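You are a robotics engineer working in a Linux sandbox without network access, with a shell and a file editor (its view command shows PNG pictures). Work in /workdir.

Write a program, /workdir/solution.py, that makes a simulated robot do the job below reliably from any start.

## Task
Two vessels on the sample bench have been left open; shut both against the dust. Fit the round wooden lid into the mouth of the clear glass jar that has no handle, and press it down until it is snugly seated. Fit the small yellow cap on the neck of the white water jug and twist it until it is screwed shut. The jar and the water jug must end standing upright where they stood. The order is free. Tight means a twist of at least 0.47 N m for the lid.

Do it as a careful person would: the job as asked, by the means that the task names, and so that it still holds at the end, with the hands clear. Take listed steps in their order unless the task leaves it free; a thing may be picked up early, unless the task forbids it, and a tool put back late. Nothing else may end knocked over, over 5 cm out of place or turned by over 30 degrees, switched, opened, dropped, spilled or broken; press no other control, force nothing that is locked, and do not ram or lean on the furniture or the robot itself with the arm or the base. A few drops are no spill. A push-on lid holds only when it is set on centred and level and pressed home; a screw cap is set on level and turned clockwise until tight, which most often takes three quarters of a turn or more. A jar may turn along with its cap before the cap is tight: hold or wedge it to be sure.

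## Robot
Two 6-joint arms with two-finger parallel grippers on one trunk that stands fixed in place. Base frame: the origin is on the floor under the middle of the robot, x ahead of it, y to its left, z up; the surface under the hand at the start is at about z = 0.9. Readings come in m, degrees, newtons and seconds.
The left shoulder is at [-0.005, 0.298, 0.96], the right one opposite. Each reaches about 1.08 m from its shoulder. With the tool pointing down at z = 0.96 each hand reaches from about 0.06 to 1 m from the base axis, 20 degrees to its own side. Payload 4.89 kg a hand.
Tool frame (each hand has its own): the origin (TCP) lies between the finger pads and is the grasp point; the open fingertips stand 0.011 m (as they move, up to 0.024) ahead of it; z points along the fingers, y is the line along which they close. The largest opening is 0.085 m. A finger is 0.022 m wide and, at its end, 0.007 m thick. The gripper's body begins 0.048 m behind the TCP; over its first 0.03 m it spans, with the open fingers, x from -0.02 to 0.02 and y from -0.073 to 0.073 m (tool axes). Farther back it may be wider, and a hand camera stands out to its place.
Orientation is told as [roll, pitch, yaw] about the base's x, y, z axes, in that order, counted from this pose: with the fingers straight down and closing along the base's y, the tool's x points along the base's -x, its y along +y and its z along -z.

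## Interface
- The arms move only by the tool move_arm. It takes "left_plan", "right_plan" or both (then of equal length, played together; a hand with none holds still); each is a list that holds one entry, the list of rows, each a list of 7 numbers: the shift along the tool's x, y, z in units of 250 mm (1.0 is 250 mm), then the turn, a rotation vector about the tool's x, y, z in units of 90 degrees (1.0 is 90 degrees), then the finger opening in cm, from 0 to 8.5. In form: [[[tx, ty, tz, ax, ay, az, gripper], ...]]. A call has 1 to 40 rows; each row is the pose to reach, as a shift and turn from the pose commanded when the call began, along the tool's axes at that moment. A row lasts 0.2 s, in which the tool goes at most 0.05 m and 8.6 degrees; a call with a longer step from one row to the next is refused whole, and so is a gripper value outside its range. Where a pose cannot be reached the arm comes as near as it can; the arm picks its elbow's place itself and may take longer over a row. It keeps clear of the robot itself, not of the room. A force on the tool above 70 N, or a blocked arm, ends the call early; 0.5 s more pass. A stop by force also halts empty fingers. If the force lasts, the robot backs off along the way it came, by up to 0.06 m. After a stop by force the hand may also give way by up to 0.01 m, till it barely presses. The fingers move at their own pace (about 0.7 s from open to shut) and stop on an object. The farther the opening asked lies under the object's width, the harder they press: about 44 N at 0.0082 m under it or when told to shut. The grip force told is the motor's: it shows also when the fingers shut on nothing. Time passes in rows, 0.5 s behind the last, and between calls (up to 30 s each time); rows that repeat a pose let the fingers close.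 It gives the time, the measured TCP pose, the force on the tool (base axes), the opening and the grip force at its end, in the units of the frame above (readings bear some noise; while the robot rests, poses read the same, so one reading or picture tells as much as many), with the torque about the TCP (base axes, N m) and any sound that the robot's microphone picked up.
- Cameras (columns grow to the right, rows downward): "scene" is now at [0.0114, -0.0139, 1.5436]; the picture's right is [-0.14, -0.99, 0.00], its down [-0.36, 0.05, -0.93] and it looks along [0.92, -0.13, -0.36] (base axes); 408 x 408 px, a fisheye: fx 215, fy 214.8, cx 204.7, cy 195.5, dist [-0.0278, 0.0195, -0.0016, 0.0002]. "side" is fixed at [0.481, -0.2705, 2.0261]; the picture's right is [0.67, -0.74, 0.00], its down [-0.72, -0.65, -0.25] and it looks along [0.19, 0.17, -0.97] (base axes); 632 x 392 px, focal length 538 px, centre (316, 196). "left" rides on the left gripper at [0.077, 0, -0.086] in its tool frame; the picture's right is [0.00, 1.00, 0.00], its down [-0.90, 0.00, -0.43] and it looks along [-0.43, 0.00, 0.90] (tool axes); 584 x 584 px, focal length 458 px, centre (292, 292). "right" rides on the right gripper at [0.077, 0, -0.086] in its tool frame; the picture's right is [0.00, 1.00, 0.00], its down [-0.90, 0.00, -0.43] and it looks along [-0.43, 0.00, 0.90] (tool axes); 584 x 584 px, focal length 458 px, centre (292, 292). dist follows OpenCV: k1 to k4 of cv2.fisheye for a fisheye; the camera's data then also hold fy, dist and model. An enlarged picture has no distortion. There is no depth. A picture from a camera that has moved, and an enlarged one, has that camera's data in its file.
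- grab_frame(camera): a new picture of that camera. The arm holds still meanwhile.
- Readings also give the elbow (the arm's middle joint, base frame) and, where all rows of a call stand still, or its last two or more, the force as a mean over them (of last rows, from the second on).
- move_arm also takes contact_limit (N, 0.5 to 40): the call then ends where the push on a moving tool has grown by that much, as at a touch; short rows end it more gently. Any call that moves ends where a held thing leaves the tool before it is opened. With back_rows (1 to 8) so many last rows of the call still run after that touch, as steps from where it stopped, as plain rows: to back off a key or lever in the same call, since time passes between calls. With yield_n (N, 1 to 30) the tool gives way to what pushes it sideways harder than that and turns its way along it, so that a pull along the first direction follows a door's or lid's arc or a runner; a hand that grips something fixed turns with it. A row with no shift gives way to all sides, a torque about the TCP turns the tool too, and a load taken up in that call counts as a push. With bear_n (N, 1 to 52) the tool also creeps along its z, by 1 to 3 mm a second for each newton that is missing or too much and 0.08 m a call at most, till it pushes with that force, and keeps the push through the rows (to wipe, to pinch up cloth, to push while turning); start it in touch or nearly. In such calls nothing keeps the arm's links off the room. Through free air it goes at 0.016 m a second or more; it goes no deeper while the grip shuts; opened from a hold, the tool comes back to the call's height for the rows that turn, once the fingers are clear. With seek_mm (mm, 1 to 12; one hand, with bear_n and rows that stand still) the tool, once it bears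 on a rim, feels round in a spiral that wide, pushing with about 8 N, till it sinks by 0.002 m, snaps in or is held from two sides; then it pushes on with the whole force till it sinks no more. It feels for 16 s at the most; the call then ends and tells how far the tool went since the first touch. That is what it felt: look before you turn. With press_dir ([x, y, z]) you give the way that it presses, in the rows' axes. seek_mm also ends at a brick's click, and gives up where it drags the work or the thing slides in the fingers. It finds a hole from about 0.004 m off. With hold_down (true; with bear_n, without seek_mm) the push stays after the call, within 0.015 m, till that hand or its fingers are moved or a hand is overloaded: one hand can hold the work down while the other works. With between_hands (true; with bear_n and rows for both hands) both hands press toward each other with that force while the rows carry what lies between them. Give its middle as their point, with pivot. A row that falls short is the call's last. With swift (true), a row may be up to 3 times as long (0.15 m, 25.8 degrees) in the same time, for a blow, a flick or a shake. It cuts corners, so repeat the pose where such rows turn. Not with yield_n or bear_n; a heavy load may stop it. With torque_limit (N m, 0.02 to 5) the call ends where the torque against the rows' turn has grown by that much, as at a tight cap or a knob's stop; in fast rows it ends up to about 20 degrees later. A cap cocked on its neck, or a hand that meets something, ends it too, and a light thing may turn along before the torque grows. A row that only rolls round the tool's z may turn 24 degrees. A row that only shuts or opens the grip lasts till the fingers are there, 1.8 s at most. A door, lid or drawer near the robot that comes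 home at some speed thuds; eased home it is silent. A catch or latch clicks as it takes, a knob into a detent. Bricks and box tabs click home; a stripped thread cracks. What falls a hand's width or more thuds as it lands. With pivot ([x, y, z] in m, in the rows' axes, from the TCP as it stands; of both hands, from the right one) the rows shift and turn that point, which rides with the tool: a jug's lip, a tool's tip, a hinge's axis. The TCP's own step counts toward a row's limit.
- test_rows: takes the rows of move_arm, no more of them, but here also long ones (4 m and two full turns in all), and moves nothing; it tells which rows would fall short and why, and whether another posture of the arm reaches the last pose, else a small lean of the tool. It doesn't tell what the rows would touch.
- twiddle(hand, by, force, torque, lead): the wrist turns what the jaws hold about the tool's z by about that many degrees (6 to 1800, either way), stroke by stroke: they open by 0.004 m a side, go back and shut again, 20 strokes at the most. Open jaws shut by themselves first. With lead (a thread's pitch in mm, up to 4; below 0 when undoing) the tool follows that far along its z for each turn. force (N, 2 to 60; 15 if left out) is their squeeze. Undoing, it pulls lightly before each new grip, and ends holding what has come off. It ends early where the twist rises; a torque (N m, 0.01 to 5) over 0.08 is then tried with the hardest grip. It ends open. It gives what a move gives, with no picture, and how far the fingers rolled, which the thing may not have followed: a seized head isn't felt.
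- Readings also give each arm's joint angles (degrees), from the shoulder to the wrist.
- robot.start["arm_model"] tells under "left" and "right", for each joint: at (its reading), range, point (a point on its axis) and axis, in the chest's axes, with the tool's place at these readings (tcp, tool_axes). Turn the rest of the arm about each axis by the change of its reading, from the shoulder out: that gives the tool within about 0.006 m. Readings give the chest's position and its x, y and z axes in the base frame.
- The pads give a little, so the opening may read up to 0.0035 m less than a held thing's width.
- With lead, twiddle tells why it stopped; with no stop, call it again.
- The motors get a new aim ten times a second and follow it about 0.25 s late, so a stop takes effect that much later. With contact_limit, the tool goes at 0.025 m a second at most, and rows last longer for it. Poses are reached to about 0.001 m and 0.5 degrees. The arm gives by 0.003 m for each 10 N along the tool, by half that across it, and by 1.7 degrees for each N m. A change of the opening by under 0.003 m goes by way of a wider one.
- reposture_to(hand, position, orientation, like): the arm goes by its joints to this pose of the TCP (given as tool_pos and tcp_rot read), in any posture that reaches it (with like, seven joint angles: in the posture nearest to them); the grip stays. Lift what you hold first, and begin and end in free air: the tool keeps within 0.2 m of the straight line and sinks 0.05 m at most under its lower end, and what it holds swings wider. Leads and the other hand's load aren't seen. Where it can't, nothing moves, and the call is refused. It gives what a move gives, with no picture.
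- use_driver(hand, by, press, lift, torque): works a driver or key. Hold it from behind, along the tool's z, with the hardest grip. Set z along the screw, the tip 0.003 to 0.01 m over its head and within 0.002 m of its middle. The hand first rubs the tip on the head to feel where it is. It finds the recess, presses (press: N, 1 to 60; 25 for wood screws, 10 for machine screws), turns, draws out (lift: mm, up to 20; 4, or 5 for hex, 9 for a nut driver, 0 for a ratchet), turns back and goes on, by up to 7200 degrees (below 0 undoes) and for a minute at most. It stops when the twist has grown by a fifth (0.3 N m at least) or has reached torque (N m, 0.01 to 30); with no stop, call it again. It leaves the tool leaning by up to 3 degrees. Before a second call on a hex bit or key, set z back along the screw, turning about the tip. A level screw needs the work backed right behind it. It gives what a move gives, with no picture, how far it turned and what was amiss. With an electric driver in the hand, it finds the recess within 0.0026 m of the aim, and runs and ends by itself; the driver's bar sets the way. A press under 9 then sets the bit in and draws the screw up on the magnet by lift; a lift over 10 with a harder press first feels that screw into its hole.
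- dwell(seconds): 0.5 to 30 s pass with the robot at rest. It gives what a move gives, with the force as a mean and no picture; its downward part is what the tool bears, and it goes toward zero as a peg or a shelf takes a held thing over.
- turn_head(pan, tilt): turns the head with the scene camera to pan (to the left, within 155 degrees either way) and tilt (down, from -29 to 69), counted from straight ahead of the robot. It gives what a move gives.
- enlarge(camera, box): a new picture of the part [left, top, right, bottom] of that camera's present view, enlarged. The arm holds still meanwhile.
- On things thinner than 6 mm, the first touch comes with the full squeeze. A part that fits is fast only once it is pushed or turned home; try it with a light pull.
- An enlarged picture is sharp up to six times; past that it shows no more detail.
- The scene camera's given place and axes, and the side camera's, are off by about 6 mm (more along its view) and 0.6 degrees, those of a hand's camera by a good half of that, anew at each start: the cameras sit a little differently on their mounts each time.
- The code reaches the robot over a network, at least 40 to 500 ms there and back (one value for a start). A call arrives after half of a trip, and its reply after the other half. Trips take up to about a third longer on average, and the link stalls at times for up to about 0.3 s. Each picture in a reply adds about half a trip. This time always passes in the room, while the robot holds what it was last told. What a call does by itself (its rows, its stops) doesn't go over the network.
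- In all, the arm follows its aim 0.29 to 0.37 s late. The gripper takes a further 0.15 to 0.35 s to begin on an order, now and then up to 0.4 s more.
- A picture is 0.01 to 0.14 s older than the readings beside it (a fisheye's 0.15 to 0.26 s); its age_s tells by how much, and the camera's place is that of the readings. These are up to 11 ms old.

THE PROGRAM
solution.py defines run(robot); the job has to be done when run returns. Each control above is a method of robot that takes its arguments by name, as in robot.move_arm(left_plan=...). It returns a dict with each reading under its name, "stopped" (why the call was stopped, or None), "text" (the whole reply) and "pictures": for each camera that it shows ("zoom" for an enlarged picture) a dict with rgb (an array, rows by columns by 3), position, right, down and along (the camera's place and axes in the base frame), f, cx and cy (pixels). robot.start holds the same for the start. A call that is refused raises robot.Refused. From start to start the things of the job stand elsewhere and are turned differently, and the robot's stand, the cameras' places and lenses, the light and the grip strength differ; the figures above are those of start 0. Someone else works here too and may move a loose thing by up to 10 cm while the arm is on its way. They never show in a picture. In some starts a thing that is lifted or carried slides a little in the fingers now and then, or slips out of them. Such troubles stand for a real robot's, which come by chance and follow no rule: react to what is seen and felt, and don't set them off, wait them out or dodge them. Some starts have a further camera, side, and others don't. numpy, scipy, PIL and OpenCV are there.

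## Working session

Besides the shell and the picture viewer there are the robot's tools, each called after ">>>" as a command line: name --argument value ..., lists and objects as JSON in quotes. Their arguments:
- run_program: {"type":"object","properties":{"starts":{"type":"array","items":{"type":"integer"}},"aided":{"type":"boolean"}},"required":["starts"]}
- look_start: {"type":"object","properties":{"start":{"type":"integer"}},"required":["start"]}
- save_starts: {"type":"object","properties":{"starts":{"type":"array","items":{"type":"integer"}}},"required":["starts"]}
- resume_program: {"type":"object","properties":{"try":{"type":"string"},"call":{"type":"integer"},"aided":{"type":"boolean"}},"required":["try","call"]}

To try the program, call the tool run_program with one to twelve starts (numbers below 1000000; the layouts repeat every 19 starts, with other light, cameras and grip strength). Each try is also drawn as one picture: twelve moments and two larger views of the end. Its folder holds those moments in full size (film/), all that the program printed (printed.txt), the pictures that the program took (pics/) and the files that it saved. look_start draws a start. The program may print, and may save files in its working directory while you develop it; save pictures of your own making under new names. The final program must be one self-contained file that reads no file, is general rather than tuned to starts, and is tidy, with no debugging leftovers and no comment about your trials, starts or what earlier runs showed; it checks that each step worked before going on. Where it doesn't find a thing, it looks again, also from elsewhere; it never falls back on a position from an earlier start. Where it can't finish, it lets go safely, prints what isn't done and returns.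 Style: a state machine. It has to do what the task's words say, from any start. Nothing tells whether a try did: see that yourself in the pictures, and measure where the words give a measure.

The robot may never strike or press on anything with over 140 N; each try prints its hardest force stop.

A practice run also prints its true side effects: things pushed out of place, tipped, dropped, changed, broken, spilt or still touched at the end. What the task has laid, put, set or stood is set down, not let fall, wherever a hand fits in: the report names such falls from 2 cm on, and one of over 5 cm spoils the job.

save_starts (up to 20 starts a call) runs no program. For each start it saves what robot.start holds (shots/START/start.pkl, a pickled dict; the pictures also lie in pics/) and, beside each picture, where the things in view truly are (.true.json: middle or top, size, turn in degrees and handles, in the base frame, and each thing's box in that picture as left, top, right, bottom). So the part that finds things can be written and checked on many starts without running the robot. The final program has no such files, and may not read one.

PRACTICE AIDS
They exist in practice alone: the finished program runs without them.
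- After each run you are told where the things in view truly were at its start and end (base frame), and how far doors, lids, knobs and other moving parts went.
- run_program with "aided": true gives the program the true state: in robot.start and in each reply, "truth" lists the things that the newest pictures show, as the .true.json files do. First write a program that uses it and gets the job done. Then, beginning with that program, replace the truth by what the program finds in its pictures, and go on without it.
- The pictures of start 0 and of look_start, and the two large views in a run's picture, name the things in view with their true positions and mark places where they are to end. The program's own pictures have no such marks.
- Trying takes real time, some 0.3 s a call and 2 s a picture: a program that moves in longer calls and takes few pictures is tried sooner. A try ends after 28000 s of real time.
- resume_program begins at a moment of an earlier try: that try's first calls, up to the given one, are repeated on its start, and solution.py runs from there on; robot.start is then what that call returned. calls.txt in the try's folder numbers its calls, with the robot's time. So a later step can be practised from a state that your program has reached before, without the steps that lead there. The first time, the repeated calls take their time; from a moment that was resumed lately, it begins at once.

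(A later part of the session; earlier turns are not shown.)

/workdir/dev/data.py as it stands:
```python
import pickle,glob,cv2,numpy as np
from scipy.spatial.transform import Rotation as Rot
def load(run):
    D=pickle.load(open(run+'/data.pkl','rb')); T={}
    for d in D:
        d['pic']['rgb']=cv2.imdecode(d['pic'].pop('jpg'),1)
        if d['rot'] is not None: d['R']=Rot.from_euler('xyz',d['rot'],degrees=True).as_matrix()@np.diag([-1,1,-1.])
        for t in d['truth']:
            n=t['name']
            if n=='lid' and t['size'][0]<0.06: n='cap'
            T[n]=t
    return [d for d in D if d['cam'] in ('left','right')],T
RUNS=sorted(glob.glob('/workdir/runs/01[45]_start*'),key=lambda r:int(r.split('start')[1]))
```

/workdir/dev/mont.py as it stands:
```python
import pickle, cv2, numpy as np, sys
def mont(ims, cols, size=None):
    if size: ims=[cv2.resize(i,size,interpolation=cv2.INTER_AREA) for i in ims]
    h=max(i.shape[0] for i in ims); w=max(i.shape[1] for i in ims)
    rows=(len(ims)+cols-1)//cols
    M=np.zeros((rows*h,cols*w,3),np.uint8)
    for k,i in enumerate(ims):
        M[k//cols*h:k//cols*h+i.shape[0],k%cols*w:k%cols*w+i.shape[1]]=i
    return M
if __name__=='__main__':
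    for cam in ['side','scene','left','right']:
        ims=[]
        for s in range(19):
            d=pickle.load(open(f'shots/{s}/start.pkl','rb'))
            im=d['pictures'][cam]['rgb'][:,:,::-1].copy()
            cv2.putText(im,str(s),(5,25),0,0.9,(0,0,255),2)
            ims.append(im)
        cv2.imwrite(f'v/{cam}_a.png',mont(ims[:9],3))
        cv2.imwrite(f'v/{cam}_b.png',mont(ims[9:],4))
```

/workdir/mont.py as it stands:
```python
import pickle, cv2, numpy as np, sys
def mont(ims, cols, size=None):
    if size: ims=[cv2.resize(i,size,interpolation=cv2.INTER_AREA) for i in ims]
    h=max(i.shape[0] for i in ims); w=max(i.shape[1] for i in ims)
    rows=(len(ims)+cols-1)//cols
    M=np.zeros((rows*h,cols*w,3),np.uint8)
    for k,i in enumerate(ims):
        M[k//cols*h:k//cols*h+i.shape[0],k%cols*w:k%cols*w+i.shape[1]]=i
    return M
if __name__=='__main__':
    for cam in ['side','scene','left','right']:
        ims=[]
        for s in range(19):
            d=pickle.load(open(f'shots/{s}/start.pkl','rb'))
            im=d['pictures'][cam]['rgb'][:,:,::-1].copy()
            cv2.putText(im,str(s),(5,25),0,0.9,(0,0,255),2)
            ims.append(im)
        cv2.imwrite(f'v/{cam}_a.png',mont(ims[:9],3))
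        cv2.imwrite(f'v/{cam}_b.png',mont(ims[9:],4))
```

```bash
cd /workdir; cat src/p4.py
```

```text
# ---------------------------------------------------------------- the job

LID_OPENING, LID_LEAN, LID_GRIP = 0.05, 12, 0.017
CAP_OPENING = 0.064
TWIST_OPENING, TWIST_LEAN, TWIST_FORCE, TIGHT = 0.034, 35, 55, 0.6


def around_lid(place, foot, axis, gap, opening=LID_OPENING):
    """Both hands, face to face along the axis, each with its fingertips this gap away from the lid's edge."""
    corner = np.array([-FINGER_HALF_WIDTH, 0, fingertip(LID_OPENING)])
    out = (np.sqrt(LID_RADIUS**2 - LID_OPENING**2 / 4) + gap) * heading(axis)
    centre = at(place, foot + LID_GRIP)
    return {"left": Pose.putting(corner, centre + out, axis - 180, LID_LEAN, opening),
            "right": Pose.putting(corner, centre - out, axis, LID_LEAN, opening)}


def around_cap(place, foot, yaw, lean, opening):
    """The right hand with its pads beside the cap and the fingertips just above its lower edge."""
    grip = foot + 0.002 + FINGER_HALF_WIDTH * np.sin(np.radians(lean)) + 0.008 * np.cos(np.radians(lean))
    return Pose.putting(np.array([0, 0, fingertip(2 * CAP_RADIUS) - 0.008]), at(place, grip), yaw, lean, opening)


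def lowest_edge(opening, lean):
    """The point of the tool that is midway between where the fingertips meet a level top."""
    return np.array([FINGER_HALF_WIDTH * np.sign(lean), 0, fingertip(opening)])


def looking_at(hand, target, yaw, distance):
    """The steepest pose in reach that has the target in the clear part of the hand camera's picture."""
    for lean in range(-10, 45, 5):
        pose = Pose.putting(np.array([0.077 - 0.3 * distance, 0, 0.954 * distance - 0.086]), target, yaw, lean, OPEN)
        pose = pose.raised(TRAVEL_HEIGHT + 0.02)
        if Arm(hand, pose).reaches:
            break
    return pose


class Job:
    """The state machine: each state does one step, checks it, and returns the next state."""

    ROUNDS = 5
    REST = {hand: Pose((0.36, 0.36 * SIDE[hand], BENCH + 0.34), (0, 0, 0), OPEN) for hand in HANDS}
    SURVEY = ({"left": Pose((0.42, 0.14, BENCH + 0.37), (0, -8, 0), OPEN),
               "right": Pose((0.54, -0.22, BENCH + 0.38), (0, -14, 0), OPEN)},
              {"left": Pose((0.54, 0.15, BENCH + 0.37), (0, 20, 55), OPEN),
               "right": Pose((0.57, -0.22, BENCH + 0.38), (0, 15, -55), OPEN)},
              {"left": Pose((0.53, 0.28, BENCH + 0.37), (0, 0, -75), OPEN),
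               "right": Pose((0.6, -0.31, BENCH + 0.37), (0, 0, 75), OPEN)})
    ELSEWHERE = ({"left": (0.5, 0.35), "right": (0.5, -0.1)}, {"left": (0.5, 0.05), "right": (0.55, -0.42)},
                 {"left": (0.78, 0.15), "right": (0.8, -0.4)}, {"left": (0.65, 0.35), "right": (0.8, -0.1)})

    def __init__(self, robot):
        self.arms = Arms(robot)
        self.first_views = [self.arms.look(hand, robot.start) for hand in HANDS]
        self.left_to_do = {"lid": self.ROUNDS, "cap": self.ROUNDS}
        self.done, self.troubles = set(), {}
        self.task, self.room, self.held = "lid", None, None
        self.on_vessel = {}

    def run(self):
        state = self.survey
        while state:
            try:
                state = state()
            except (Trouble, self.arms.robot.Refused) as trouble:
                state = self.note(trouble)
        for task, vessel in (("lid", "jar"), ("cap", "water jug")):
            print(f"The {vessel} is shut." if task in self.done else
                  f"Not done: the {vessel} is not shut with its {task}; {self.troubles.get(task, 'it was not tried')}.")

    def note(self, trouble):
        """Counts a trouble against the present task; the state that clears up after it follows."""
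        self.troubles[self.task] = str(trouble)
        self.left_to_do[self.task] -= 1
        return self.let_go if self.left_to_do[self.task] > -3 else None

    def open_tasks(self):
        return [task for task, rounds in self.left_to_do.items() if task not in self.done and rounds > 0]

    def next_task(self):
        if not self.open_tasks():
            return self.retire
        self.task = self.open_tasks()[0]
        for name in ("lid", "jar") if self.task == "lid" else ("cap", "jug"):
            if name not in self.room.places and name not in self.on_vessel:
                raise Trouble(f"the {name} was not found")
        if self.task == "lid":
            return self.check_lid if "lid" in self.on_vessel else self.reach_for_lid
        return self.tighten_cap if "cap" in self.on_vessel else self.reach_for_cap

    def retire(self):
        self.arms.travel(self.REST)

    def let_go(self):
        """Sets down whatever is held where it was taken from, and lifts the hands clear."""
        arms, held, self.held = self.arms, self.held, None
        if held:
            above = {hand: pose.raised(max(arms.aim[hand].place[2], BENCH + 0.25)) for hand, pose in held.items()}
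            if max(apart(arms.aim[hand].place, pose.place) for hand, pose in held.items()) > 0.01:
                arms.move({hand: arms.aim[hand].raised(above[hand].place[2]) for hand in held}, step=0.01)
                arms.move(above, step=0.01, turn=1 if len(held) == 2 else 6)
            arms.move({hand: pose.shifted(0.012 * UP) for hand, pose in held.items()}, contact_limit=6)
            arms.touch(held)
        for hand in HANDS:
            arms.unload(hand, np.zeros(3))
        if held or arms.aim["right"].opening == SHUT:
            arms.move({hand: arms.aim[hand].opened(CAP_OPENING + 0.006) for hand in held or ["right"]}, rest=2)
        arms.rise(HANDS)
        return self.survey if self.open_tasks() else self.retire

    # ------------------------------------------------------------ looking round

    def survey(self):
        arms, views = self.arms, self.first_views
        for station in self.SURVEY:
            arms.travel(station)
            views += [arms.look(hand) for hand in HANDS]
        if self.room is None:
            calibrate(list(arms.cameras.values()), views)
        self.first_views = []
        places = self.find_small_things(views)
        for targets in self.ELSEWHERE:
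            if {"jar", "lid", "cap"} <= {*places, *self.done} or self.on_vessel:
                break
            arms.travel({hand: looking_at(hand, at(place, BENCH), Arm.bearing(hand, np.array(place)), 0.45)
                         for hand, place in targets.items()})
            views += [arms.look(hand) for hand in HANDS]
            places = self.find_small_things(views)
        self.room = Room(views, places)
        self.find_jug(views)
        return self.next_task

    def find_small_things(self, views):
        places, self.on_vessel = {}, {}
        for name, shape in (("jar", JAR), ("measuring jug", MEASURING_JUG), ("lid", lid_at(BENCH)), ("cap", cap_at(BENCH))):
            place, evidence = shape.search(views)
            if evidence > 0.4:
                places[name] = (evidence, shape.refine(views, place))
        if {"jar", "measuring jug"} <= {*places} and apart(places["jar"][1], places["measuring jug"][1]) < 0.08:
            del places[min(("jar", "measuring jug"), key=lambda name: places[name][0])]
        return {name: place for name, (_, place) in places.items()}

    def find_jug(self, views):
        """Looks closely at each white thing in turn, till one has the jug's mouth."""
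        self.arms.travel({"left": self.REST["left"]})
        likely = [place for place in JUG.peaks(views, 0.03) if self.room.look_up(self.room.bench, at(place, BENCH)[None])]
        for guess in likely[:4]:
            close = []
            for aside in (-30, 30):
                yaw = Arm.bearing("right", guess) + aside
                self.arms.travel({"right": looking_at("right", at(guess, MOUTH_TOP - 0.02), yaw, 0.28)})
                close.append(self.arms.look("right"))
            place, evidence = MOUTH.search(close, guess, 0.13)
            if evidence > 0.45:
                self.room = Room(views + close, {**self.room.places, "jug": MOUTH.refine(close, place)})
                return

    def spot(self, name, shape, views, reach=0.13):
        """Finds a thing again near its last place; tells how far it has moved."""
        before = self.room.places[name]
        place, evidence = shape.search(views, before, reach)
        if evidence < 0.35:
            raise Trouble(f"the {name} was not seen near its place")
        self.room.places[name] = shape.refine(views, place)
        return apart(before, self.room.places[name])

    # ------------------------------------------------------------ the lid

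    def lid_axes(self, place, foot, but):
        """The ease of holding the lid at this place, by axis."""
        return {axis: min(self.room.ease(around_lid(place, foot, axis, 0.008), but),
                          1 if within_reach(around_lid(place, max(foot, BENCH + 0.215), axis, 0.008)) else -1)
                for axis in range(0, 200, 5)}

    def reach_for_lid(self):
        arms, places = self.arms, self.room.places
        eases = self.lid_axes(places["lid"], BENCH, ["lid"])
        at_jar = self.lid_axes(places["jar"], LID_SEAT, ["lid", "jar"])
        self.axis = max(eases, key=lambda axis: eases[axis] + 0.1 * at_jar[axis])
        if eases[self.axis] < 0:
            raise Trouble("there is no room for both hands at the lid")
        arms.travel(around_lid(places["lid"], BENCH + 0.215, self.axis, 0.008))
        views = [arms.look(hand) for hand in HANDS]
        moved = self.spot("lid", lid_at(BENCH), views)
        return self.reach_for_lid if moved > 0.008 else self.grasp_lid

    def grasp_lid(self):
        arms, places = self.arms, self.room.places
        arms.go(around_lid(places["lid"], BENCH + 0.06, self.axis, 0.008), contact_limit=4)
        if self.spot("lid", lid_at(BENCH), [arms.look(hand) for hand in HANDS]) > 0.008:
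            return self.reach_for_lid
        arms.go(around_lid(places["lid"], BENCH + 0.02, self.axis, 0.007), contact_limit=4)
        arms.go(around_lid(places["lid"], BENCH, self.axis, 0.007), step=0.003, contact_limit=4)
        for self.gap in (-0.003, -0.0045, -0.006, -0.0075):
            arms.go(around_lid(places["lid"], BENCH, self.axis, self.gap), step=0.002, rest=3)
            if self.squeeze() > 7:
                self.held = around_lid(places["lid"], BENCH, self.axis, self.gap)
                return self.carry_lid
        raise Trouble("the lid was not felt between the hands")

    def squeeze(self):
        return (self.arms.force("left") - self.arms.force("right")) @ heading(self.axis) / 2

    def shift_lid(self, place, foot, axis):
        """Carries the lid straight to a place, turning the hands about it."""
        start = (self.arms.aim["left"].place + self.arms.aim["right"].place) / 2
        start_foot = start[2] - around_lid(start, 0, self.axis, self.gap)["left"].place[2]
        shares = np.linspace(0, 1, int(abs(axis - self.axis) / 2) + 2)[1:]
        stations = [around_lid(start[:2] + s * (place - start[:2]), start_foot + s * (foot - start_foot),
                               self.axis + s * (axis - self.axis), self.gap) for s in shares]
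        stopped = self.arms.move(*stations, step=0.01, rest=3)
        self.axis = axis
        if self.squeeze() < 3:
            self.held = None
            raise Trouble("the lid slipped from the hands")
        if stopped:
            raise Trouble("the hands were stopped while they carried the lid")

    def carry_lid(self):
        self.shift_lid(self.room.places["lid"], BENCH + 0.205, self.axis)
        return self.hover_lid

    def hover_lid(self):
        jar = self.room.places["jar"]
        eases = self.lid_axes(jar, LID_SEAT, ["lid", "jar"])
        axis = max(eases, key=lambda axis: eases[axis] - abs(axis - self.axis) / 300)
        if eases[axis] < 0:
            raise Trouble("there is no room for both hands at the jar")
        for foot in (BENCH + 0.205, JAR_TOP + 0.012):
            self.shift_lid(self.room.places["jar"], foot, axis)
            views = [self.arms.look(hand) for hand in HANDS]
            for view in views:
                view.hide(drum(self.room.places["jar"], LID_RADIUS, foot, foot + LID_HEIGHT))
            if self.spot("jar", JAR, views) > 0.006:
                self.shift_lid(jar, BENCH + 0.205, axis)
                return self.hover_lid
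        return self.seat_lid

    def seat_lid(self):
        arms, jar = self.arms, self.room.places["jar"]
        self.shift_lid(jar, JAR_TOP + 0.005, self.axis)
        arms.touch(around_lid(jar, LID_SEAT - 0.004, self.axis, self.gap), 4)
        level = around_lid(jar, LID_SEAT, self.axis, self.gap)
        if np.mean([arms.pose(hand).place[2] - level[hand].place[2] for hand in HANDS]) > 0.005:
            raise Trouble("the lid met the jar's rim")
        self.held = None
        arms.move({hand: arms.aim[hand].opened(OPEN) for hand in HANDS}, rest=3)
        arms.rise(HANDS)
        self.on_vessel["lid"] = self.room.places.pop("lid")
        return self.check_lid

    def check_lid(self):
        arms, jar = self.arms, self.room.places["jar"]
        views = [arms.look(hand) for hand in HANDS]
        place, evidence = lid_at(LID_SEAT).search(views, jar, 0.03)
        if evidence < 0.35 or apart(lid_at(LID_SEAT).refine(views, place), jar) > 0.005:
            raise Trouble("the lid does not lie in the jar's mouth")
        return self.press_lid

    def press_lid(self):
        arms, jar = self.arms, self.room.places["jar"]
        top = LID_SEAT + LID_HEIGHT
        for lean, hand in itertools.product((0, 15, 30), HANDS):
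            tips = lowest_edge(SHUT, lean)
            pose = Pose.putting(tips, at(jar, top), Arm.bearing(hand, jar), lean, SHUT)
            if within_reach({hand: pose.raised(TRAVEL_HEIGHT)}):
                break
        other = HANDS[hand == "left"]
        arms.travel({other: self.REST[other]})
        arms.travel({hand: pose.raised(TRAVEL_HEIGHT)})
        self.spot("jar", lid_at(LID_SEAT), [arms.look(hand)])
        arms.go({hand: pose.shifted(0.014 * UP)}, contact_limit=4)
        if not arms.touch({hand: pose.shifted(-0.008 * UP)}):
            raise Trouble("the lid was not felt on the jar")
        for force in (15, 35, 35):
            arms.bear(hand, tips, force)
        proud = arms.pose(hand).point(tips)[2] - top
        arms.unload(hand, tips)
        arms.rise([hand])
        if proud > 0.003:
            raise Trouble("the lid did not go home in the jar")
        self.done.add("lid")
        return self.next_task

    # ------------------------------------------------------------ the cap

    def swing(self, pose_at):
        """The widest run of yaws, from high to low, over which the right hand fits at the jug."""
        middle = round(Arm.bearing("right", self.room.places["jug"]))
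        runs = [[]]
        for yaw in range(middle + 55, middle - 56, -5):
            pose = pose_at(yaw)
            fits = within_reach({"right": pose.shifted(0.04 * UP)})
            if fits and self.room.ease({"right": pose}, ["jug", "cap"]) > 0:
                runs[-1].append(yaw)
            else:
                runs.append([])
        widest = max(runs, key=len) or [middle]
        return widest[0], widest[-1]

    def cap_swing(self, lean):
        return self.swing(lambda yaw: around_cap(self.room.places["jug"], CAP_SEAT, yaw, lean, CAP_OPENING))

    def reach_for_cap(self):
        arms, places = self.arms, self.room.places
        arms.travel({"left": self.REST["left"]})
        arms.travel({"right": looking_at("right", at(places["cap"], BENCH), Arm.bearing("right", places["cap"]), 0.38)})
        self.spot("cap", cap_at(BENCH), [arms.look("right")])
        merits = {}
        for lean in (10, 20, 26, 32):
            first, last = self.cap_swing(lean)
            for yaw in range(-100, 160, 5) if first - last >= 60 else ():
                pose = around_cap(places["cap"], BENCH, yaw, lean, CAP_OPENING)
                ease = self.room.ease({"right": pose}, ["cap"])
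                if ease > 0 and within_reach({"right": pose.raised(TRAVEL_HEIGHT)}):
                    merits[yaw, lean] = ease + min(first - last, 90) / 150 - abs(yaw - 20) / 600 - abs(lean - 20) / 60
        if not merits:
            raise Trouble("there is no room for the hand at the cap")
        self.yaw, self.lean = max(merits, key=merits.get)
        return self.grasp_cap

    def grasp_cap(self):
        arms, places = self.arms, self.room.places

        def above(height):
            return {"right": around_cap(places["cap"], BENCH + height, self.yaw, self.lean, CAP_OPENING)}

        arms.travel(above(0.245))
        arms.go(above(0.05), contact_limit=4)
        if self.spot("cap", cap_at(BENCH), [arms.look("right")]) > 0.006:
            return self.reach_for_cap
        arms.go(above(0.026), contact_limit=4)
        arms.go(above(0), step=0.003, contact_limit=4)
        arms.go({"right": arms.aim["right"].opened(SHUT)}, rest=3)
        self.check_grip()
        self.held = {"right": arms.aim["right"]}
        self.in_hand = arms.pose("right").local(at(places["cap"], BENCH)) * [1, 0, 1]
        arms.rise(["right"])
        return self.hover_cap

    def check_grip(self):
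        if abs(self.arms.pose("right").opening - 2 * CAP_RADIUS) > 0.004:
            self.held = None
            raise Trouble("the cap is not in the fingers")

    def holding_cap(self, foot, yaw):
        return {"right": Pose.putting(self.in_hand, at(self.room.places["jug"], foot), yaw, self.lean, SHUT)}

    def look_past_cap(self):
        self.check_grip()
        view = self.arms.look("right")
        foot = view.pose.point(self.in_hand)
        view.hide(drum(foot, CAP_RADIUS, foot[2], foot[2] + CAP_HEIGHT))
        return view

    def hover_cap(self):
        arms = self.arms
        first, last = self.cap_swing(self.lean)
        if first - last < 30:
            raise Trouble("the jug is out of the hand's reach")
        arms.travel(self.holding_cap(NECK_TOP + 0.045, (first + last) / 2))
        views = [self.look_past_cap()]
        if self.spot("jug", MOUTH, views) > 0.012:
            return self.hover_cap
        views = []
        for foot, yaw in ((NECK_TOP + 0.024, max(last, first - 70)), (NECK_TOP + 0.018, first)):
            arms.go(self.holding_cap(foot, yaw))
            views.append(self.look_past_cap())
            if self.spot("jug", MOUTH, views[-1:]) > 0.006:
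                return self.hover_cap
        self.room.places["jug"] = MOUTH.refine(views, self.room.places["jug"])
        return self.set_cap

    def set_cap(self):
        arms = self.arms
        yaw = arms.aim["right"].angles[2]
        arms.go(self.holding_cap(NECK_TOP + 0.006, yaw), step=0.004, contact_limit=4)
        touched = arms.touch(self.holding_cap(CAP_SEAT - 0.01, yaw), 4)
        self.check_grip()
        if not touched or arms.pose("right").point(self.in_hand)[2] > CAP_SEAT + 0.005:
            raise Trouble("the cap did not go over the jug's neck")
        self.held = None
        self.on_vessel["cap"] = self.room.places.pop("cap")
        return self.run_cap_down

    def run_cap_down(self):
        """Turns the cap in the grip through most of the thread, bearing down so that the jug stays put."""
        arms, pivot = self.arms, self.in_hand
        first, last = self.cap_swing(self.lean)
        remaining = 220
        while remaining > 0:
            stroke = min(first - last, remaining)
            count = int(np.ceil(stroke / 30))
            arms.bear("right", pivot, 14)
            for _ in range(count):
                arms.bear("right", pivot, 14, stroke / count)
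                if arms.torque("right", pivot)[2] > 0.16:
                    remaining = 0
                    break
            remaining -= stroke
            self.check_grip()
            arms.unload("right", pivot)
            arms.go({"right": arms.aim["right"].opened(CAP_OPENING)}, rest=2)
            if remaining > 0:
                arms.go(*({"right": arms.aim["right"].turned(pivot, (0, 0, back))} for back in np.linspace(0, stroke, 18)[1:]))
                arms.go({"right": arms.aim["right"].opened(SHUT)}, rest=3)
                self.check_grip()
        arms.rise(["right"], NECK_TOP + 0.06)
        return self.tighten_cap

    def tighten_cap(self):
        """Presses both fingertips on the cap's top and turns till the twist is there."""
        arms, places = self.arms, self.room.places
        tips = lowest_edge(TWIST_OPENING, TWIST_LEAN)
        top = CAP_SEAT + CAP_HEIGHT

        def on_top(height, yaw):
            return Pose.putting(tips, at(places["jug"], top + height), yaw, TWIST_LEAN, TWIST_OPENING)

        first, last = self.swing(lambda yaw: on_top(0, yaw))
        first = min(first, round(Arm.bearing("right", places["jug"])) + 25)
        arms.travel({"right": on_top(0.045, last + 10)})
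        views = [arms.look("right")]
        arms.go({"right": on_top(0.035, first)})
        views.append(arms.look("right"))
        if self.spot("jug", cap_at(CAP_SEAT - 0.001), views) > 0.01:
            return self.tighten_cap
        arms.go({"right": on_top(0.008, first)}, step=0.01, contact_limit=4)
        if not arms.touch({"right": on_top(-0.012, first)}):
            raise Trouble("the cap was not felt on the jug")
        twists = [0.0]
        for force in (15, 30, 45, TWIST_FORCE):
            self.twist(tips, force, 0)
        while arms.aim["right"].angles[2] > last + 3 and twists[-1] < TIGHT:
            twists.append(self.twist(tips, TWIST_FORCE, 6 if twists[-1] < 0.15 else 2.5))
            if len(twists) > 5 and twists[-4] > 0.25 and twists[-1] < twists[-4] + 0.02:
                break
        arms.unload("right", tips)
        arms.rise(["right"], NECK_TOP + 0.06)
        if max(twists) < TIGHT:
            raise Trouble(f"the cap's twist came to only {max(twists):.2f} N m")
        self.done.add("cap")
        return self.next_task

    def twist(self, tips, force, turn):
        """One step of turning with the load shared evenly between the fingertips; gives the twist."""
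        roll, _, yaw = self.arms.aim["right"].angles
        evened = np.clip(roll + 1.5 * self.arms.torque("right", tips) @ heading(yaw), -2.5, 2.5)
        if self.arms.bear("right", tips, force, turn, evened - roll):
            raise Trouble("the hand was stopped while it pressed on the cap")
        return self.arms.torque("right", tips)[2]


def run(robot):
    Job(robot).run()
```

```bash
cd /workdir; cat build.sh xb.sh dev/hook.py dev/xbase.py dev/x4.py dev/show.py last.sh; ls runs; ls dev
```

```text
#!/bin/bash
cd /workdir; cat src/p[0-9].py > solution.py; [ "$1" = final ] || cat dev/hook.py >> solution.py; python3 -m py_compile solution.py
#!/bin/bash
cd /workdir; cat src/p[0-9].py dev/xbase.py dev/$1.py > solution.py; python3 -m py_compile solution.py


# ---- development hook
import pickle as _pk, traceback as _tb, time as _time, functools as _ft
_LOG=open('log.txt','w'); _DATA=[]; _T={}
np.set_printoptions(precision=4,suppress=True,linewidth=200)
def _log(*a): print(*a,file=_LOG,flush=True)
def _say(*a): print(*a); _log(*a)
def _truth(r):
    o={}
    for t in r.get('truth') or []:
        n={'sample jar':'jar','deionised water jug':'jug'}.get(t['name'],t['name'])
        if n=='lid' and t['size'][0]<0.06: n='cap'
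        if n in ('jar','jug','lid','cap'): o[n]=t
    return o
class _R:
    def __init__(s,r): s._r=r; s.start=r.start; s.Refused=r.Refused; s.last=r.start; s.n=0; _T.update(_truth(r.start))
    def __getattr__(s,k):
        def f(**kw):
            r=getattr(s._r,k)(**kw); s.n+=1
            if k=='grab_frame':
                h=kw['camera']; p=dict(r['pictures'][h]); p['jpg']=cv2.imencode('.png',p.pop('rgb'))[1]; l=s.last; t=_truth(r); _T.update(t)
                _DATA.append(dict(tag=str(s.n),state=_T.get('state'),cam=h,pic=p,truth=r.get('truth') or [],pos=l[h+'_tool_pos'],rot=l[h+'_tcp_rot'],w=l[h+'_width'],all={x:l[x] for x in l if x.endswith(('_pos','_rot','_width'))}))
                _log('  #%d look'%s.n,h,*['%s %s y%s t%s'%(n,x['centre'],x['yaw'],x['tilt']) for n,x in t.items()])
            elif 'left_tool_pos' in r:
                s.last=r; ex=[l[:110] for l in r['text'].split('\n') if not l.startswith(('clock','left','right','chest','head'))]
                _log('  #%d t%.0f'%(s.n,r['clock']),*['%s %s %s F%s T%s w%s g%s'%(h[0].upper(),r[h+'_tool_pos'],r[h+'_tcp_rot'],r[h+'_contact_force'],r[h+'_ft_torque'],r[h+'_width'],r[h+'_grip_force']) for h in HANDS if h+'_plan' in kw],ex or '')
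                for l in ex:
                    if 'heard' in l or 'left the' in l: _say('   #%d'%s.n,l)
            return r
        return f
def _wrap(cls,name,after):
    f=getattr(cls,name)
    @_ft.wraps(f)
    def g(self,*a,**k):
        r=f(self,*a,**k); after(self,a,r); return r
    setattr(cls,name,g)
def _state(name):
    f=getattr(Job,name)
    def g(self):
        _T['state']=name; _log('==',name,'#%d'%self.arms.robot.n); print(name+'#%d'%self.arms.robot.n,end=' ')
        return f(self)
    setattr(Job,name,g)
for _n,_f in list(vars(Job).items()):
    if callable(_f) and _f.__code__.co_argcount==1 and _n not in ('run','open_tasks','squeeze','check_grip','look_past_cap','next_task'): _state(_n)
def _e(n,p): return np.round((p[:2]-_T[n]['centre'][:2])*1000,1) if n in _T else np.round(p,4)
_wrap(Job,'spot',lambda s,a,r:_log('   spot',a[0],'moved %.1f'%(r*1000),'err',_e(a[0],s.room.places[a[0]])))
_wrap(Round,'search',lambda s,a,r:_log('   search',s.colour.__name__,'%.3f'%s.heights[0],r[0],'%.2f'%r[1]))
_wrap(Job,'note',lambda s,a,r:_say('\nTROUBLE',a[0]))
def _tw(s,a,r):
    _log('   twist %.2f'%r); _T.setdefault('tw',[]).append(round(float(r),2))
_wrap(Job,'twist',_tw)
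def run(robot):
    R=_R(robot); t=_time.process_time()
    for h in HANDS:
        p=dict(robot.start['pictures'][h]); p['jpg']=cv2.imencode('.png',p.pop('rgb'))[1]; l=robot.start
        _DATA.append(dict(tag='0',state='start',cam=h,pic=p,truth=l.get('truth') or [],pos=l[h+'_tool_pos'],rot=l[h+'_tcp_rot'],w=l[h+'_width']))
    try:
        j=Job(R); j.run()
        print('twists',_T.get('tw',[])[-8:],'cpu %.0f'%(_time.process_time()-t))
        _pk.dump({h:c.error for h,c in j.arms.cameras.items()},open('cal.pkl','wb'))
    except Exception:
        _say(_tb.format_exc()[-900:])
    _pk.dump(_DATA,open('data.pkl','wb'))

np.set_printoptions(precision=3,suppress=True,linewidth=200)
def xarms(robot):
    a=Arms.__new__(Arms); a.robot=robot; a.readings=robot.start
    a.aim={h:a.pose(h) for h in HANDS}
    a.cameras={h:Camera(robot.grab_frame(camera=h)['pictures'][h],a.pose(h)) for h in HANDS}
    return a
def truth(robot,cam='right'):
    o={}
    for t in robot.grab_frame(camera=cam)['truth']:
        n={'sample jar':'jar','deionised water jug':'jug'}.get(t['name'],t['name'])
        if n=='lid' and t['size'][0]<0.06: n='cap'
        o[n]=t
    return o
def ts(T,*names): return ' '.join('%s %s y%s t%s'%(n,T[n]['centre'],T[n]['yaw'],T[n]['tilt']) for n in names if n in T)
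def tilted(p,pivot,rv):
    R=Rotation.from_rotvec(rv,degrees=True).as_matrix()@(p.axes*[-1,1,-1])
    an=Rotation.from_matrix(R).as_euler('xyz',degrees=True); q=Pose(p.place,an,p.opening)
    return q.shifted(p.point(pivot)-q.point(pivot))
def run(robot):
    a=xarms(robot); top=1.102; LOG=open('log.txt','w'); N=[0]
    def rel():
        T=truth(robot); return T, (T['jug']['yaw']-T['cap']['yaw']+180)%360-180
    def trial(lean,W,F,turns,limit,y0=45,off=(0,0),G=3.0,K=0.0002,FF=0):
        T,r0=rel(); c=np.array(T['cap']['centre'][:2])
        tips=lowest_edge(W,lean); want=Pose.putting(tips,at(c+off,top),y0,lean,W)
        on=lambda h:{'right':want.shifted(h*UP)}
        a.go({'right':on(0.03)['right'].opened(W+0.006)}); a.go(on(0.016),rest=2); a.go(on(0.005),step=0.01); a.touch(on(-0.012))
        def step(F,turn,tw=0):
            q=a.pose('right'); f=a.force('right'); h=np.cross(q.axes[:,1],UP)
            l=np.cross(UP,h); sh=np.clip((f[2]-F)*0.0005,-0.012,0.012)*UP+K*(f@h)*h+0.6*((want.point(tips)-q.point(tips))@l)*l
            mr=a.torque('right',tips)@h; tilt=np.degrees(q.axes[2,1])
            dr=0.7*(FF-tilt)
            n=int(np.ceil(max(abs(turn)/2,1)))
            st=[{'right':tilted(a.aim['right'],tips,(dr*h-turn*UP)*s).shifted(sh*s)} for s in np.arange(1,n+1)/n]
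            a.move(*st,step=0.004,turn=5,rest=3)
            f=a.force('right'); m=a.torque('right',tips); q=a.pose('right'); h=np.cross(q.axes[:,1],UP); l=np.cross(UP,h); d=q.point(tips)-at(c,top)
            print('F',np.array([f@h,f@l,f[2]]).round(1),'M',np.array([m@h,m@l,m[2]]).round(2),'w',q.opening,a.readings['right_grip_force'],'d',(np.array([d@h,d@l,d[2]])*1000).round(1),'tilt %.1f'%np.degrees(q.axes[2,1]),a.readings['stopped'] or '',[l for l in a.readings['text'].split('\n') if 'heard' in l] or '',file=LOG,flush=True)
            return m[2],q.opening,m@h
        print('=====',lean,W,F,turns[0],file=LOG)
        for f in (22,44,F,F,F): step(f,0)
        tw=[0]; ws=[]; rs=[]; sg=np.sign(turns[0])
        for t in turns:
            t,w,r=step(F,t,tw[-1]); tw.append(t*sg); ws.append(w); rs.append(r)
            if t*sg>limit or w>0.044 or (max(tw)>0.3 and tw[-1]<max(tw)-0.12 and sg>0): break
        a.unload('right',tips); a.rise(['right'],top+0.04)
        T,r1=rel()
        print(lean,W,F,'tw',np.round(tw[1:],2),'w %.4f'%max(ws),'roll %.2f'%rs[-1],'rel',r0,r1,'jug',T['jug']['yaw'])
    a.rise(['right'],top+0.04)
    trial(35,0.033,62,[8]+[3]*12,0.6)
    trial(22,0.031,62,[2]*10,0.9)
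    trial(50,0.035,62,[2]*10,0.9)
    trial(35,0.033,62,[2]*10,0.9,FF=0.7)
    trial(12,0.030,62,[2]*10,0.9)
import sys,pickle,cv2,numpy as np
from mont import mont
run=sys.argv[1]; cols=int(sys.argv[2]); tags=sys.argv[3:]
D={d['tag']:d for d in pickle.load(open(run+'/data.pkl','rb'))}
ims=[]
for t in tags:
    im=cv2.imdecode(D[t]['pic']['jpg'],1)[...,::-1].copy(); cv2.putText(im,t+D[t]['cam'][0],(3,18),0,0.6,(0,0,255),2); ims.append(im)
cv2.imwrite('/workdir/v/a.png',mont(ims,cols,(440,440) if cols>2 else None))
#!/bin/bash
ls -d /workdir/runs/* | tail -${1:-1} | head -1
002_start0
003_start2
004_start2
005_start2
006_start2
007_start2
008_start9
009_start2
010_start2
011_start2
012_start2
013_start19
013_start22
014_start38
014_start39
014_start40
014_start41
014_start42
014_start43
014_start44
014_start45
014_start46
014_start47
015_start48
015_start49
015_start50
015_start51
015_start52
015_start53
015_start54
015_start55
015_start56
016_start40
017_start0
017_start2
018_start2
019_start2
020_start2
021_start2
022_start2
023_start2
024_start2
c1.py
c2.py
c3.py
c4.py
c5.py
c6.py
c7.py
c8.py
cache.py
cal.pkl
data.py
e1.py
e10.py
e11.py
e2.py
e3.py
e4.py
e5.py
e6.py
e7.py
e8.py
e9.py
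hook.py
lib0.py
mont.py
show.py
vis.py
x1.py
x2.py
x3.py
x4.py
xbase.py
```

```bash
cd /workdir; cat dev/vis.py dev/c7.py dev/c8.py; ls shots | head -30; ls runs/017_start0 runs/017_start0/film
```

```text
import glob
exec(''.join(open(f).read() for f in sorted(glob.glob('/workdir/src/p[0-9].py'))))
from data import load,RUNS
from mont import mont
import time,sys
np.set_printoptions(precision=2,suppress=True,linewidth=160)
import pickle
def mkall(D):
    C={}; V=[]
    for d in D:
        pose=Pose(d['pos'],d['rot'],d['w'])
        if d['cam'] not in C: C[d['cam']]=Camera(d['pic'],pose)
        v=View(C[d['cam']],pose,d['pic']['rgb']); v.rgb=d['pic']['rgb']; v.hand=d['cam']; v.tag=d['cam'][0]+d['tag']; V.append(v)
    return C,V
def cal(run):
    D,T=load(run); C,V=mkall(D); E=pickle.load(open('/workdir/dev/cal.pkl','rb'))[run]
    for h in C: C[h].error=E[h]
    return V,T
from vis import *
ims=[]
for run in RUNS:
    V,T=cal(run); t=time.time()
    P={k:np.array(T[n]['centre'][:2]) for k,n in (('jar','sample jar'),('jug','deionised water jug'),('lid','lid'),('cap','cap'),('measuring jug','measuring jug'))}
    P['measuring jug']+=(-0.0065,0.017)
    j=Job.__new__(Job); j.room=Room(V,P)
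    e=j.lid_axes(P['lid'],BENCH,['lid']); f=j.lid_axes(P['jar'],LID_SEAT,['lid','jar'])
    ch=lambda v:'.' if v==-1 else '-' if v<0 else str(int(min(v,0.99)*10))
    c={yaw:j.room.ease({'right':around_cap(P['cap'],BENCH,yaw,20,CAP_OPENING)},['cap']) for yaw in range(-100,160,10)}
    print(run[-2:],''.join(map(ch,e.values())),''.join(map(ch,f.values())),''.join(map(ch,c.values())),[a-b for a,b in [j.cap_swing(l) for l in (10,20,26,32)]],'%.1f'%(time.time()-t))
from vis import *
for run in RUNS:
    D,T=load(run); c=np.array(T['deionised water jug']['centre'][:2]); top=CAP_SEAT+CAP_HEIGHT
    out=[]
    for hand in HANDS:
        b=Arm.bearing(hand,c); row=[]
        for lean in (0,5,10,15,20,25,30,35):
            ok=[y for y in range(-90,91,5) if Arm(hand,Pose.putting(lowest_edge(0.032,lean),at(c,top+0.012),b+y,lean,0.032)).reaches]
            row.append('%4d..%-3d'%(ok[0],ok[-1]) if ok else '    --   ')
        out.append(''.join(row))
    print(run[-2:],c,T['deionised water jug']['yaw'],'%.2f %.2f'%(apart(c,Arm.shoulder('right')),apart(c,Arm.shoulder('left'))),out[1],'| jar',T['sample jar']['centre'][:2])
0
1
10
11
12
13
14
15
16
17
18
2
3
4
5
6
7
8
9
runs/017_start0:
cal.pkl
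calls.txt
data.pkl
film
film.png
log.txt
pics
printed.txt
solution.py

runs/017_start0/film:
00_0s.png
01_31s.png
02_52s.png
03_79s.png
04_106s.png
05_139s.png
06_165s.png
07_212s.png
08_282s.png
09_358s.png
10_421s.png
11_525s.png
```

View /workdir/start0/pics/000_side.png

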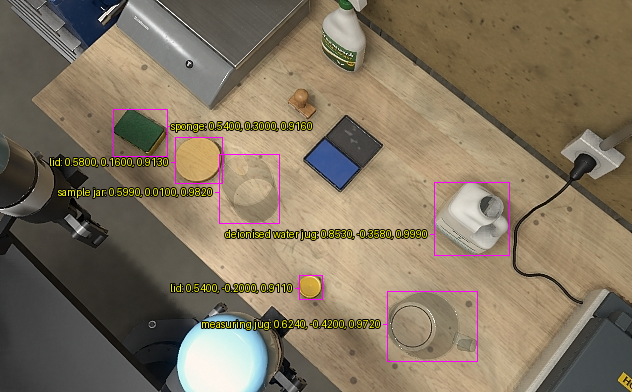

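View /workdir/start0/pics/000_scene.png

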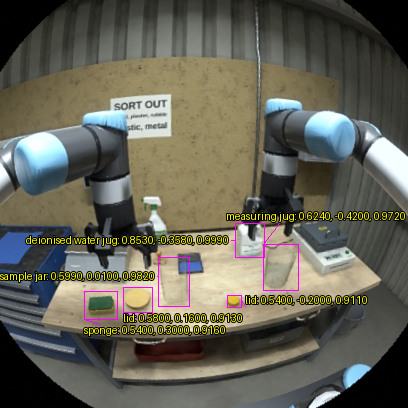

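```bash
cd /workdir/dev; cat data.py; python3 c7.py; python3 - <<'E'
from vis import *
for run in RUNS:
    D,T=load(run)
    print(run[-2:],int(run[-2:])%19,*['%s %s'%(n[-6:],np.round(T[n]['centre'][:2],3)) for n in ('lid','sample jar','cap','deionised water jug','measuring jug')],T['deionised water jug']['yaw'])
E
```

```text
import pickle,glob,cv2,numpy as np
from scipy.spatial.transform import Rotation as Rot
def load(run):
    D=pickle.load(open(run+'/data.pkl','rb')); T={}
    for d in D:
        d['pic']['rgb']=cv2.imdecode(d['pic'].pop('jpg'),1)
        if d['rot'] is not None: d['R']=Rot.from_euler('xyz',d['rot'],degrees=True).as_matrix()@np.diag([-1,1,-1.])
        for t in d['truth']:
            n=t['name']
            if n=='lid' and t['size'][0]<0.06: n='cap'
            T[n]=t
    return [d for d in D if d['cam'] in ('left','right')],T
RUNS=sorted(glob.glob('/workdir/runs/01[45]_start*'),key=lambda r:int(r.split('start')[1]))
38 .793-------------------------........... 999999999999999999999999999999999999.... 99999999999999999987666789 [110, 110, 110, 110] 0.5
39 ...70---------------------.............. 9999999999999999999999999999999999999999 -------2014789987311137999 [85, 110, 110, 110] 0.4
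40 ..95----------------0-----.............. 9999999999999999999999999999999999999999 -----887777542--0-------0- [105, 110, 110, 110] 0.4
41 .-------------------------------........ 9999999741-------------------24899999999 -------------------------- [110, 110, 110, 110] 0.4
42 ...20-----------------------------...... .77777777777777778888999................ 99999999999999999999999999 [110, 110, 110, 110] 0.4
43 ..------------------------.............. 9999999999999999999999999999999999999999 999999999988877771------77 [110, 110, 110, 110] 0.4
44 ..83-------------------------........... 9999999999999999999999999999999999999999 99999999999999999999999999 [110, 110, 110, 110] 0.4
45 5573---------------------------04897.... 9999999999999999999999999999999999999999 -0-49999999999998643------ [110, 110, 110, 110] 0.4
46 ...50---------------------.............. 999999999999999999999999999999999999999. -------0135320------------ [0, 60, 90, 110] 0.4
47 ..93-------------------------........... 9999999999999999999999999999999999999999 6------9999999999999768--- [110, 110, 110, 110] 0.4
48 ...0----------------------.............. 9999999988999999999999999999999999999999 999999999998887772-----074 [110, 110, 110, 110] 0.4
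49 ...50---------------------.............. 9999999988777788999999999999999999999999 67689999999999999999999999 [110, 110, 110, 110] 0.4
50 9999850-----------------------014899.... 9999999999999999999999999999999999999999 43899999999999999999888889 [110, 110, 110, 110] 0.4
51 ..95-------------------------........... 99999999999999999999999999999999999999.. 65320--------------------- [110, 110, 110, 110] 0.4
52 .770--------------00-----------0........ 9999999999999999999999999999999999999999 95555999999999999999999999 [0, 110, 110, 110] 0.4
53 .792---------------------------0........ 9999999999999999999999999999999999999999 ---08999999999999988888999 [110, 110, 110, 110] 0.4
54 ..95-------------------------........... 9999999999999999999999999999999999999999 -0899999999999999999999999 [110, 110, 110, 110] 0.4
55 ..93---------------------------0........ 9999999999999999999999999999999999999999 889999999988877771------77 [110, 110, 110, 110] 0.4
56 ..74---------------------------0........ 9999999999999999999999999999999999999999 ----1999888777556-------55 [110, 110, 110, 110] 0.4
38 0 lid [0.58 0.16] le jar [0.6  0.01] cap [ 0.54 -0.2 ] er jug [ 0.85 -0.36] ng jug [ 0.62 -0.42] -86.0
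39 1 lid [0.53 0.26] le jar [0.44 0.03] cap [ 0.49 -0.1 ] er jug [ 0.82 -0.09] ng jug [ 0.49 -0.32] 74.0
40 2 lid [0.58 0.21] le jar [0.53 0.01] cap [ 0.54 -0.15] er jug [ 0.82 -0.1 ] ng jug [ 0.58 -0.31] -164.0
41 3 lid [0.53 0.16] le jar [0.51 0.05] cap [ 0.49 -0.2 ] er jug [ 0.52 -0.1 ] ng jug [ 0.53 -0.34] -17.0
42 4 lid [0.48 0.26] le jar [0.63 0.17] cap [ 0.44 -0.1 ] er jug [ 0.7 -0.1] ng jug [ 0.61 -0.32] 76.0
43 5 lid [0.58 0.21] le jar [0.52 0.08] cap [ 0.54 -0.15] er jug [ 0.79 -0.26] ng jug [ 0.58 -0.34] -44.0
44 6 lid [0.53 0.21] le jar [0.51 0.07] cap [ 0.49 -0.15] er jug [ 0.76 -0.23] ng jug [ 0.53 -0.45] -95.0
45 7 lid [0.48 0.16] le jar [ 0.45 -0.01] cap [ 0.44 -0.2 ] er jug [ 0.59 -0.23] ng jug [ 0.58 -0.42] 81.0
46 8 lid [0.53 0.26] le jar [0.56 0.  ] cap [ 0.49 -0.1 ] er jug [ 0.89 -0.1 ] ng jug [ 0.53 -0.25] -3.0
47 9 lid [0.53 0.21] le jar [0.43 0.  ] cap [ 0.49 -0.15] er jug [ 0.66 -0.2 ] ng jug [ 0.53 -0.42] 67.0
48 10 lid [0.53 0.26] le jar [0.43 0.12] cap [ 0.49 -0.1 ] er jug [ 0.7  -0.16] ng jug [ 0.53 -0.29] -40.0
49 11 lid [0.53 0.26] le jar [0.48 0.1 ] cap [ 0.49 -0.1 ] er jug [ 0.86 -0.24] ng jug [ 0.65 -0.32] 159.0
50 12 lid [0.48 0.16] le jar [ 0.48 -0.01] cap [ 0.44 -0.2 ] er jug [ 0.67 -0.23] ng jug [ 0.57 -0.42] -39.0
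51 13 lid [0.53 0.21] le jar [0.54 0.07] cap [ 0.49 -0.15] er jug [ 0.47 -0.26] ng jug [ 0.53 -0.45] 149.0
52 14 lid [0.53 0.16] le jar [ 0.44 -0.01] cap [ 0.49 -0.2 ] er jug [ 0.9  -0.27] ng jug [ 0.53 -0.49] 42.0
53 15 lid [0.53 0.16] le jar [ 0.48 -0.01] cap [ 0.49 -0.2 ] er jug [ 0.82 -0.3 ] ng jug [ 0.53 -0.45] -91.0
54 16 lid [0.53 0.21] le jar [0.55 0.03] cap [ 0.49 -0.15] er jug [ 0.83 -0.25] ng jug [ 0.53 -0.42] -127.0
55 17 lid [0.48 0.21] le jar [0.49 0.05] cap [ 0.44 -0.15] er jug [ 0.78 -0.18] ng jug [ 0.48 -0.34] -100.0
56 18 lid [0.48 0.21] le jar [0.42 0.02] cap [ 0.44 -0.15] er jug [ 0.77 -0.3 ] ng jug [ 0.48 -0.33] -115.0
```

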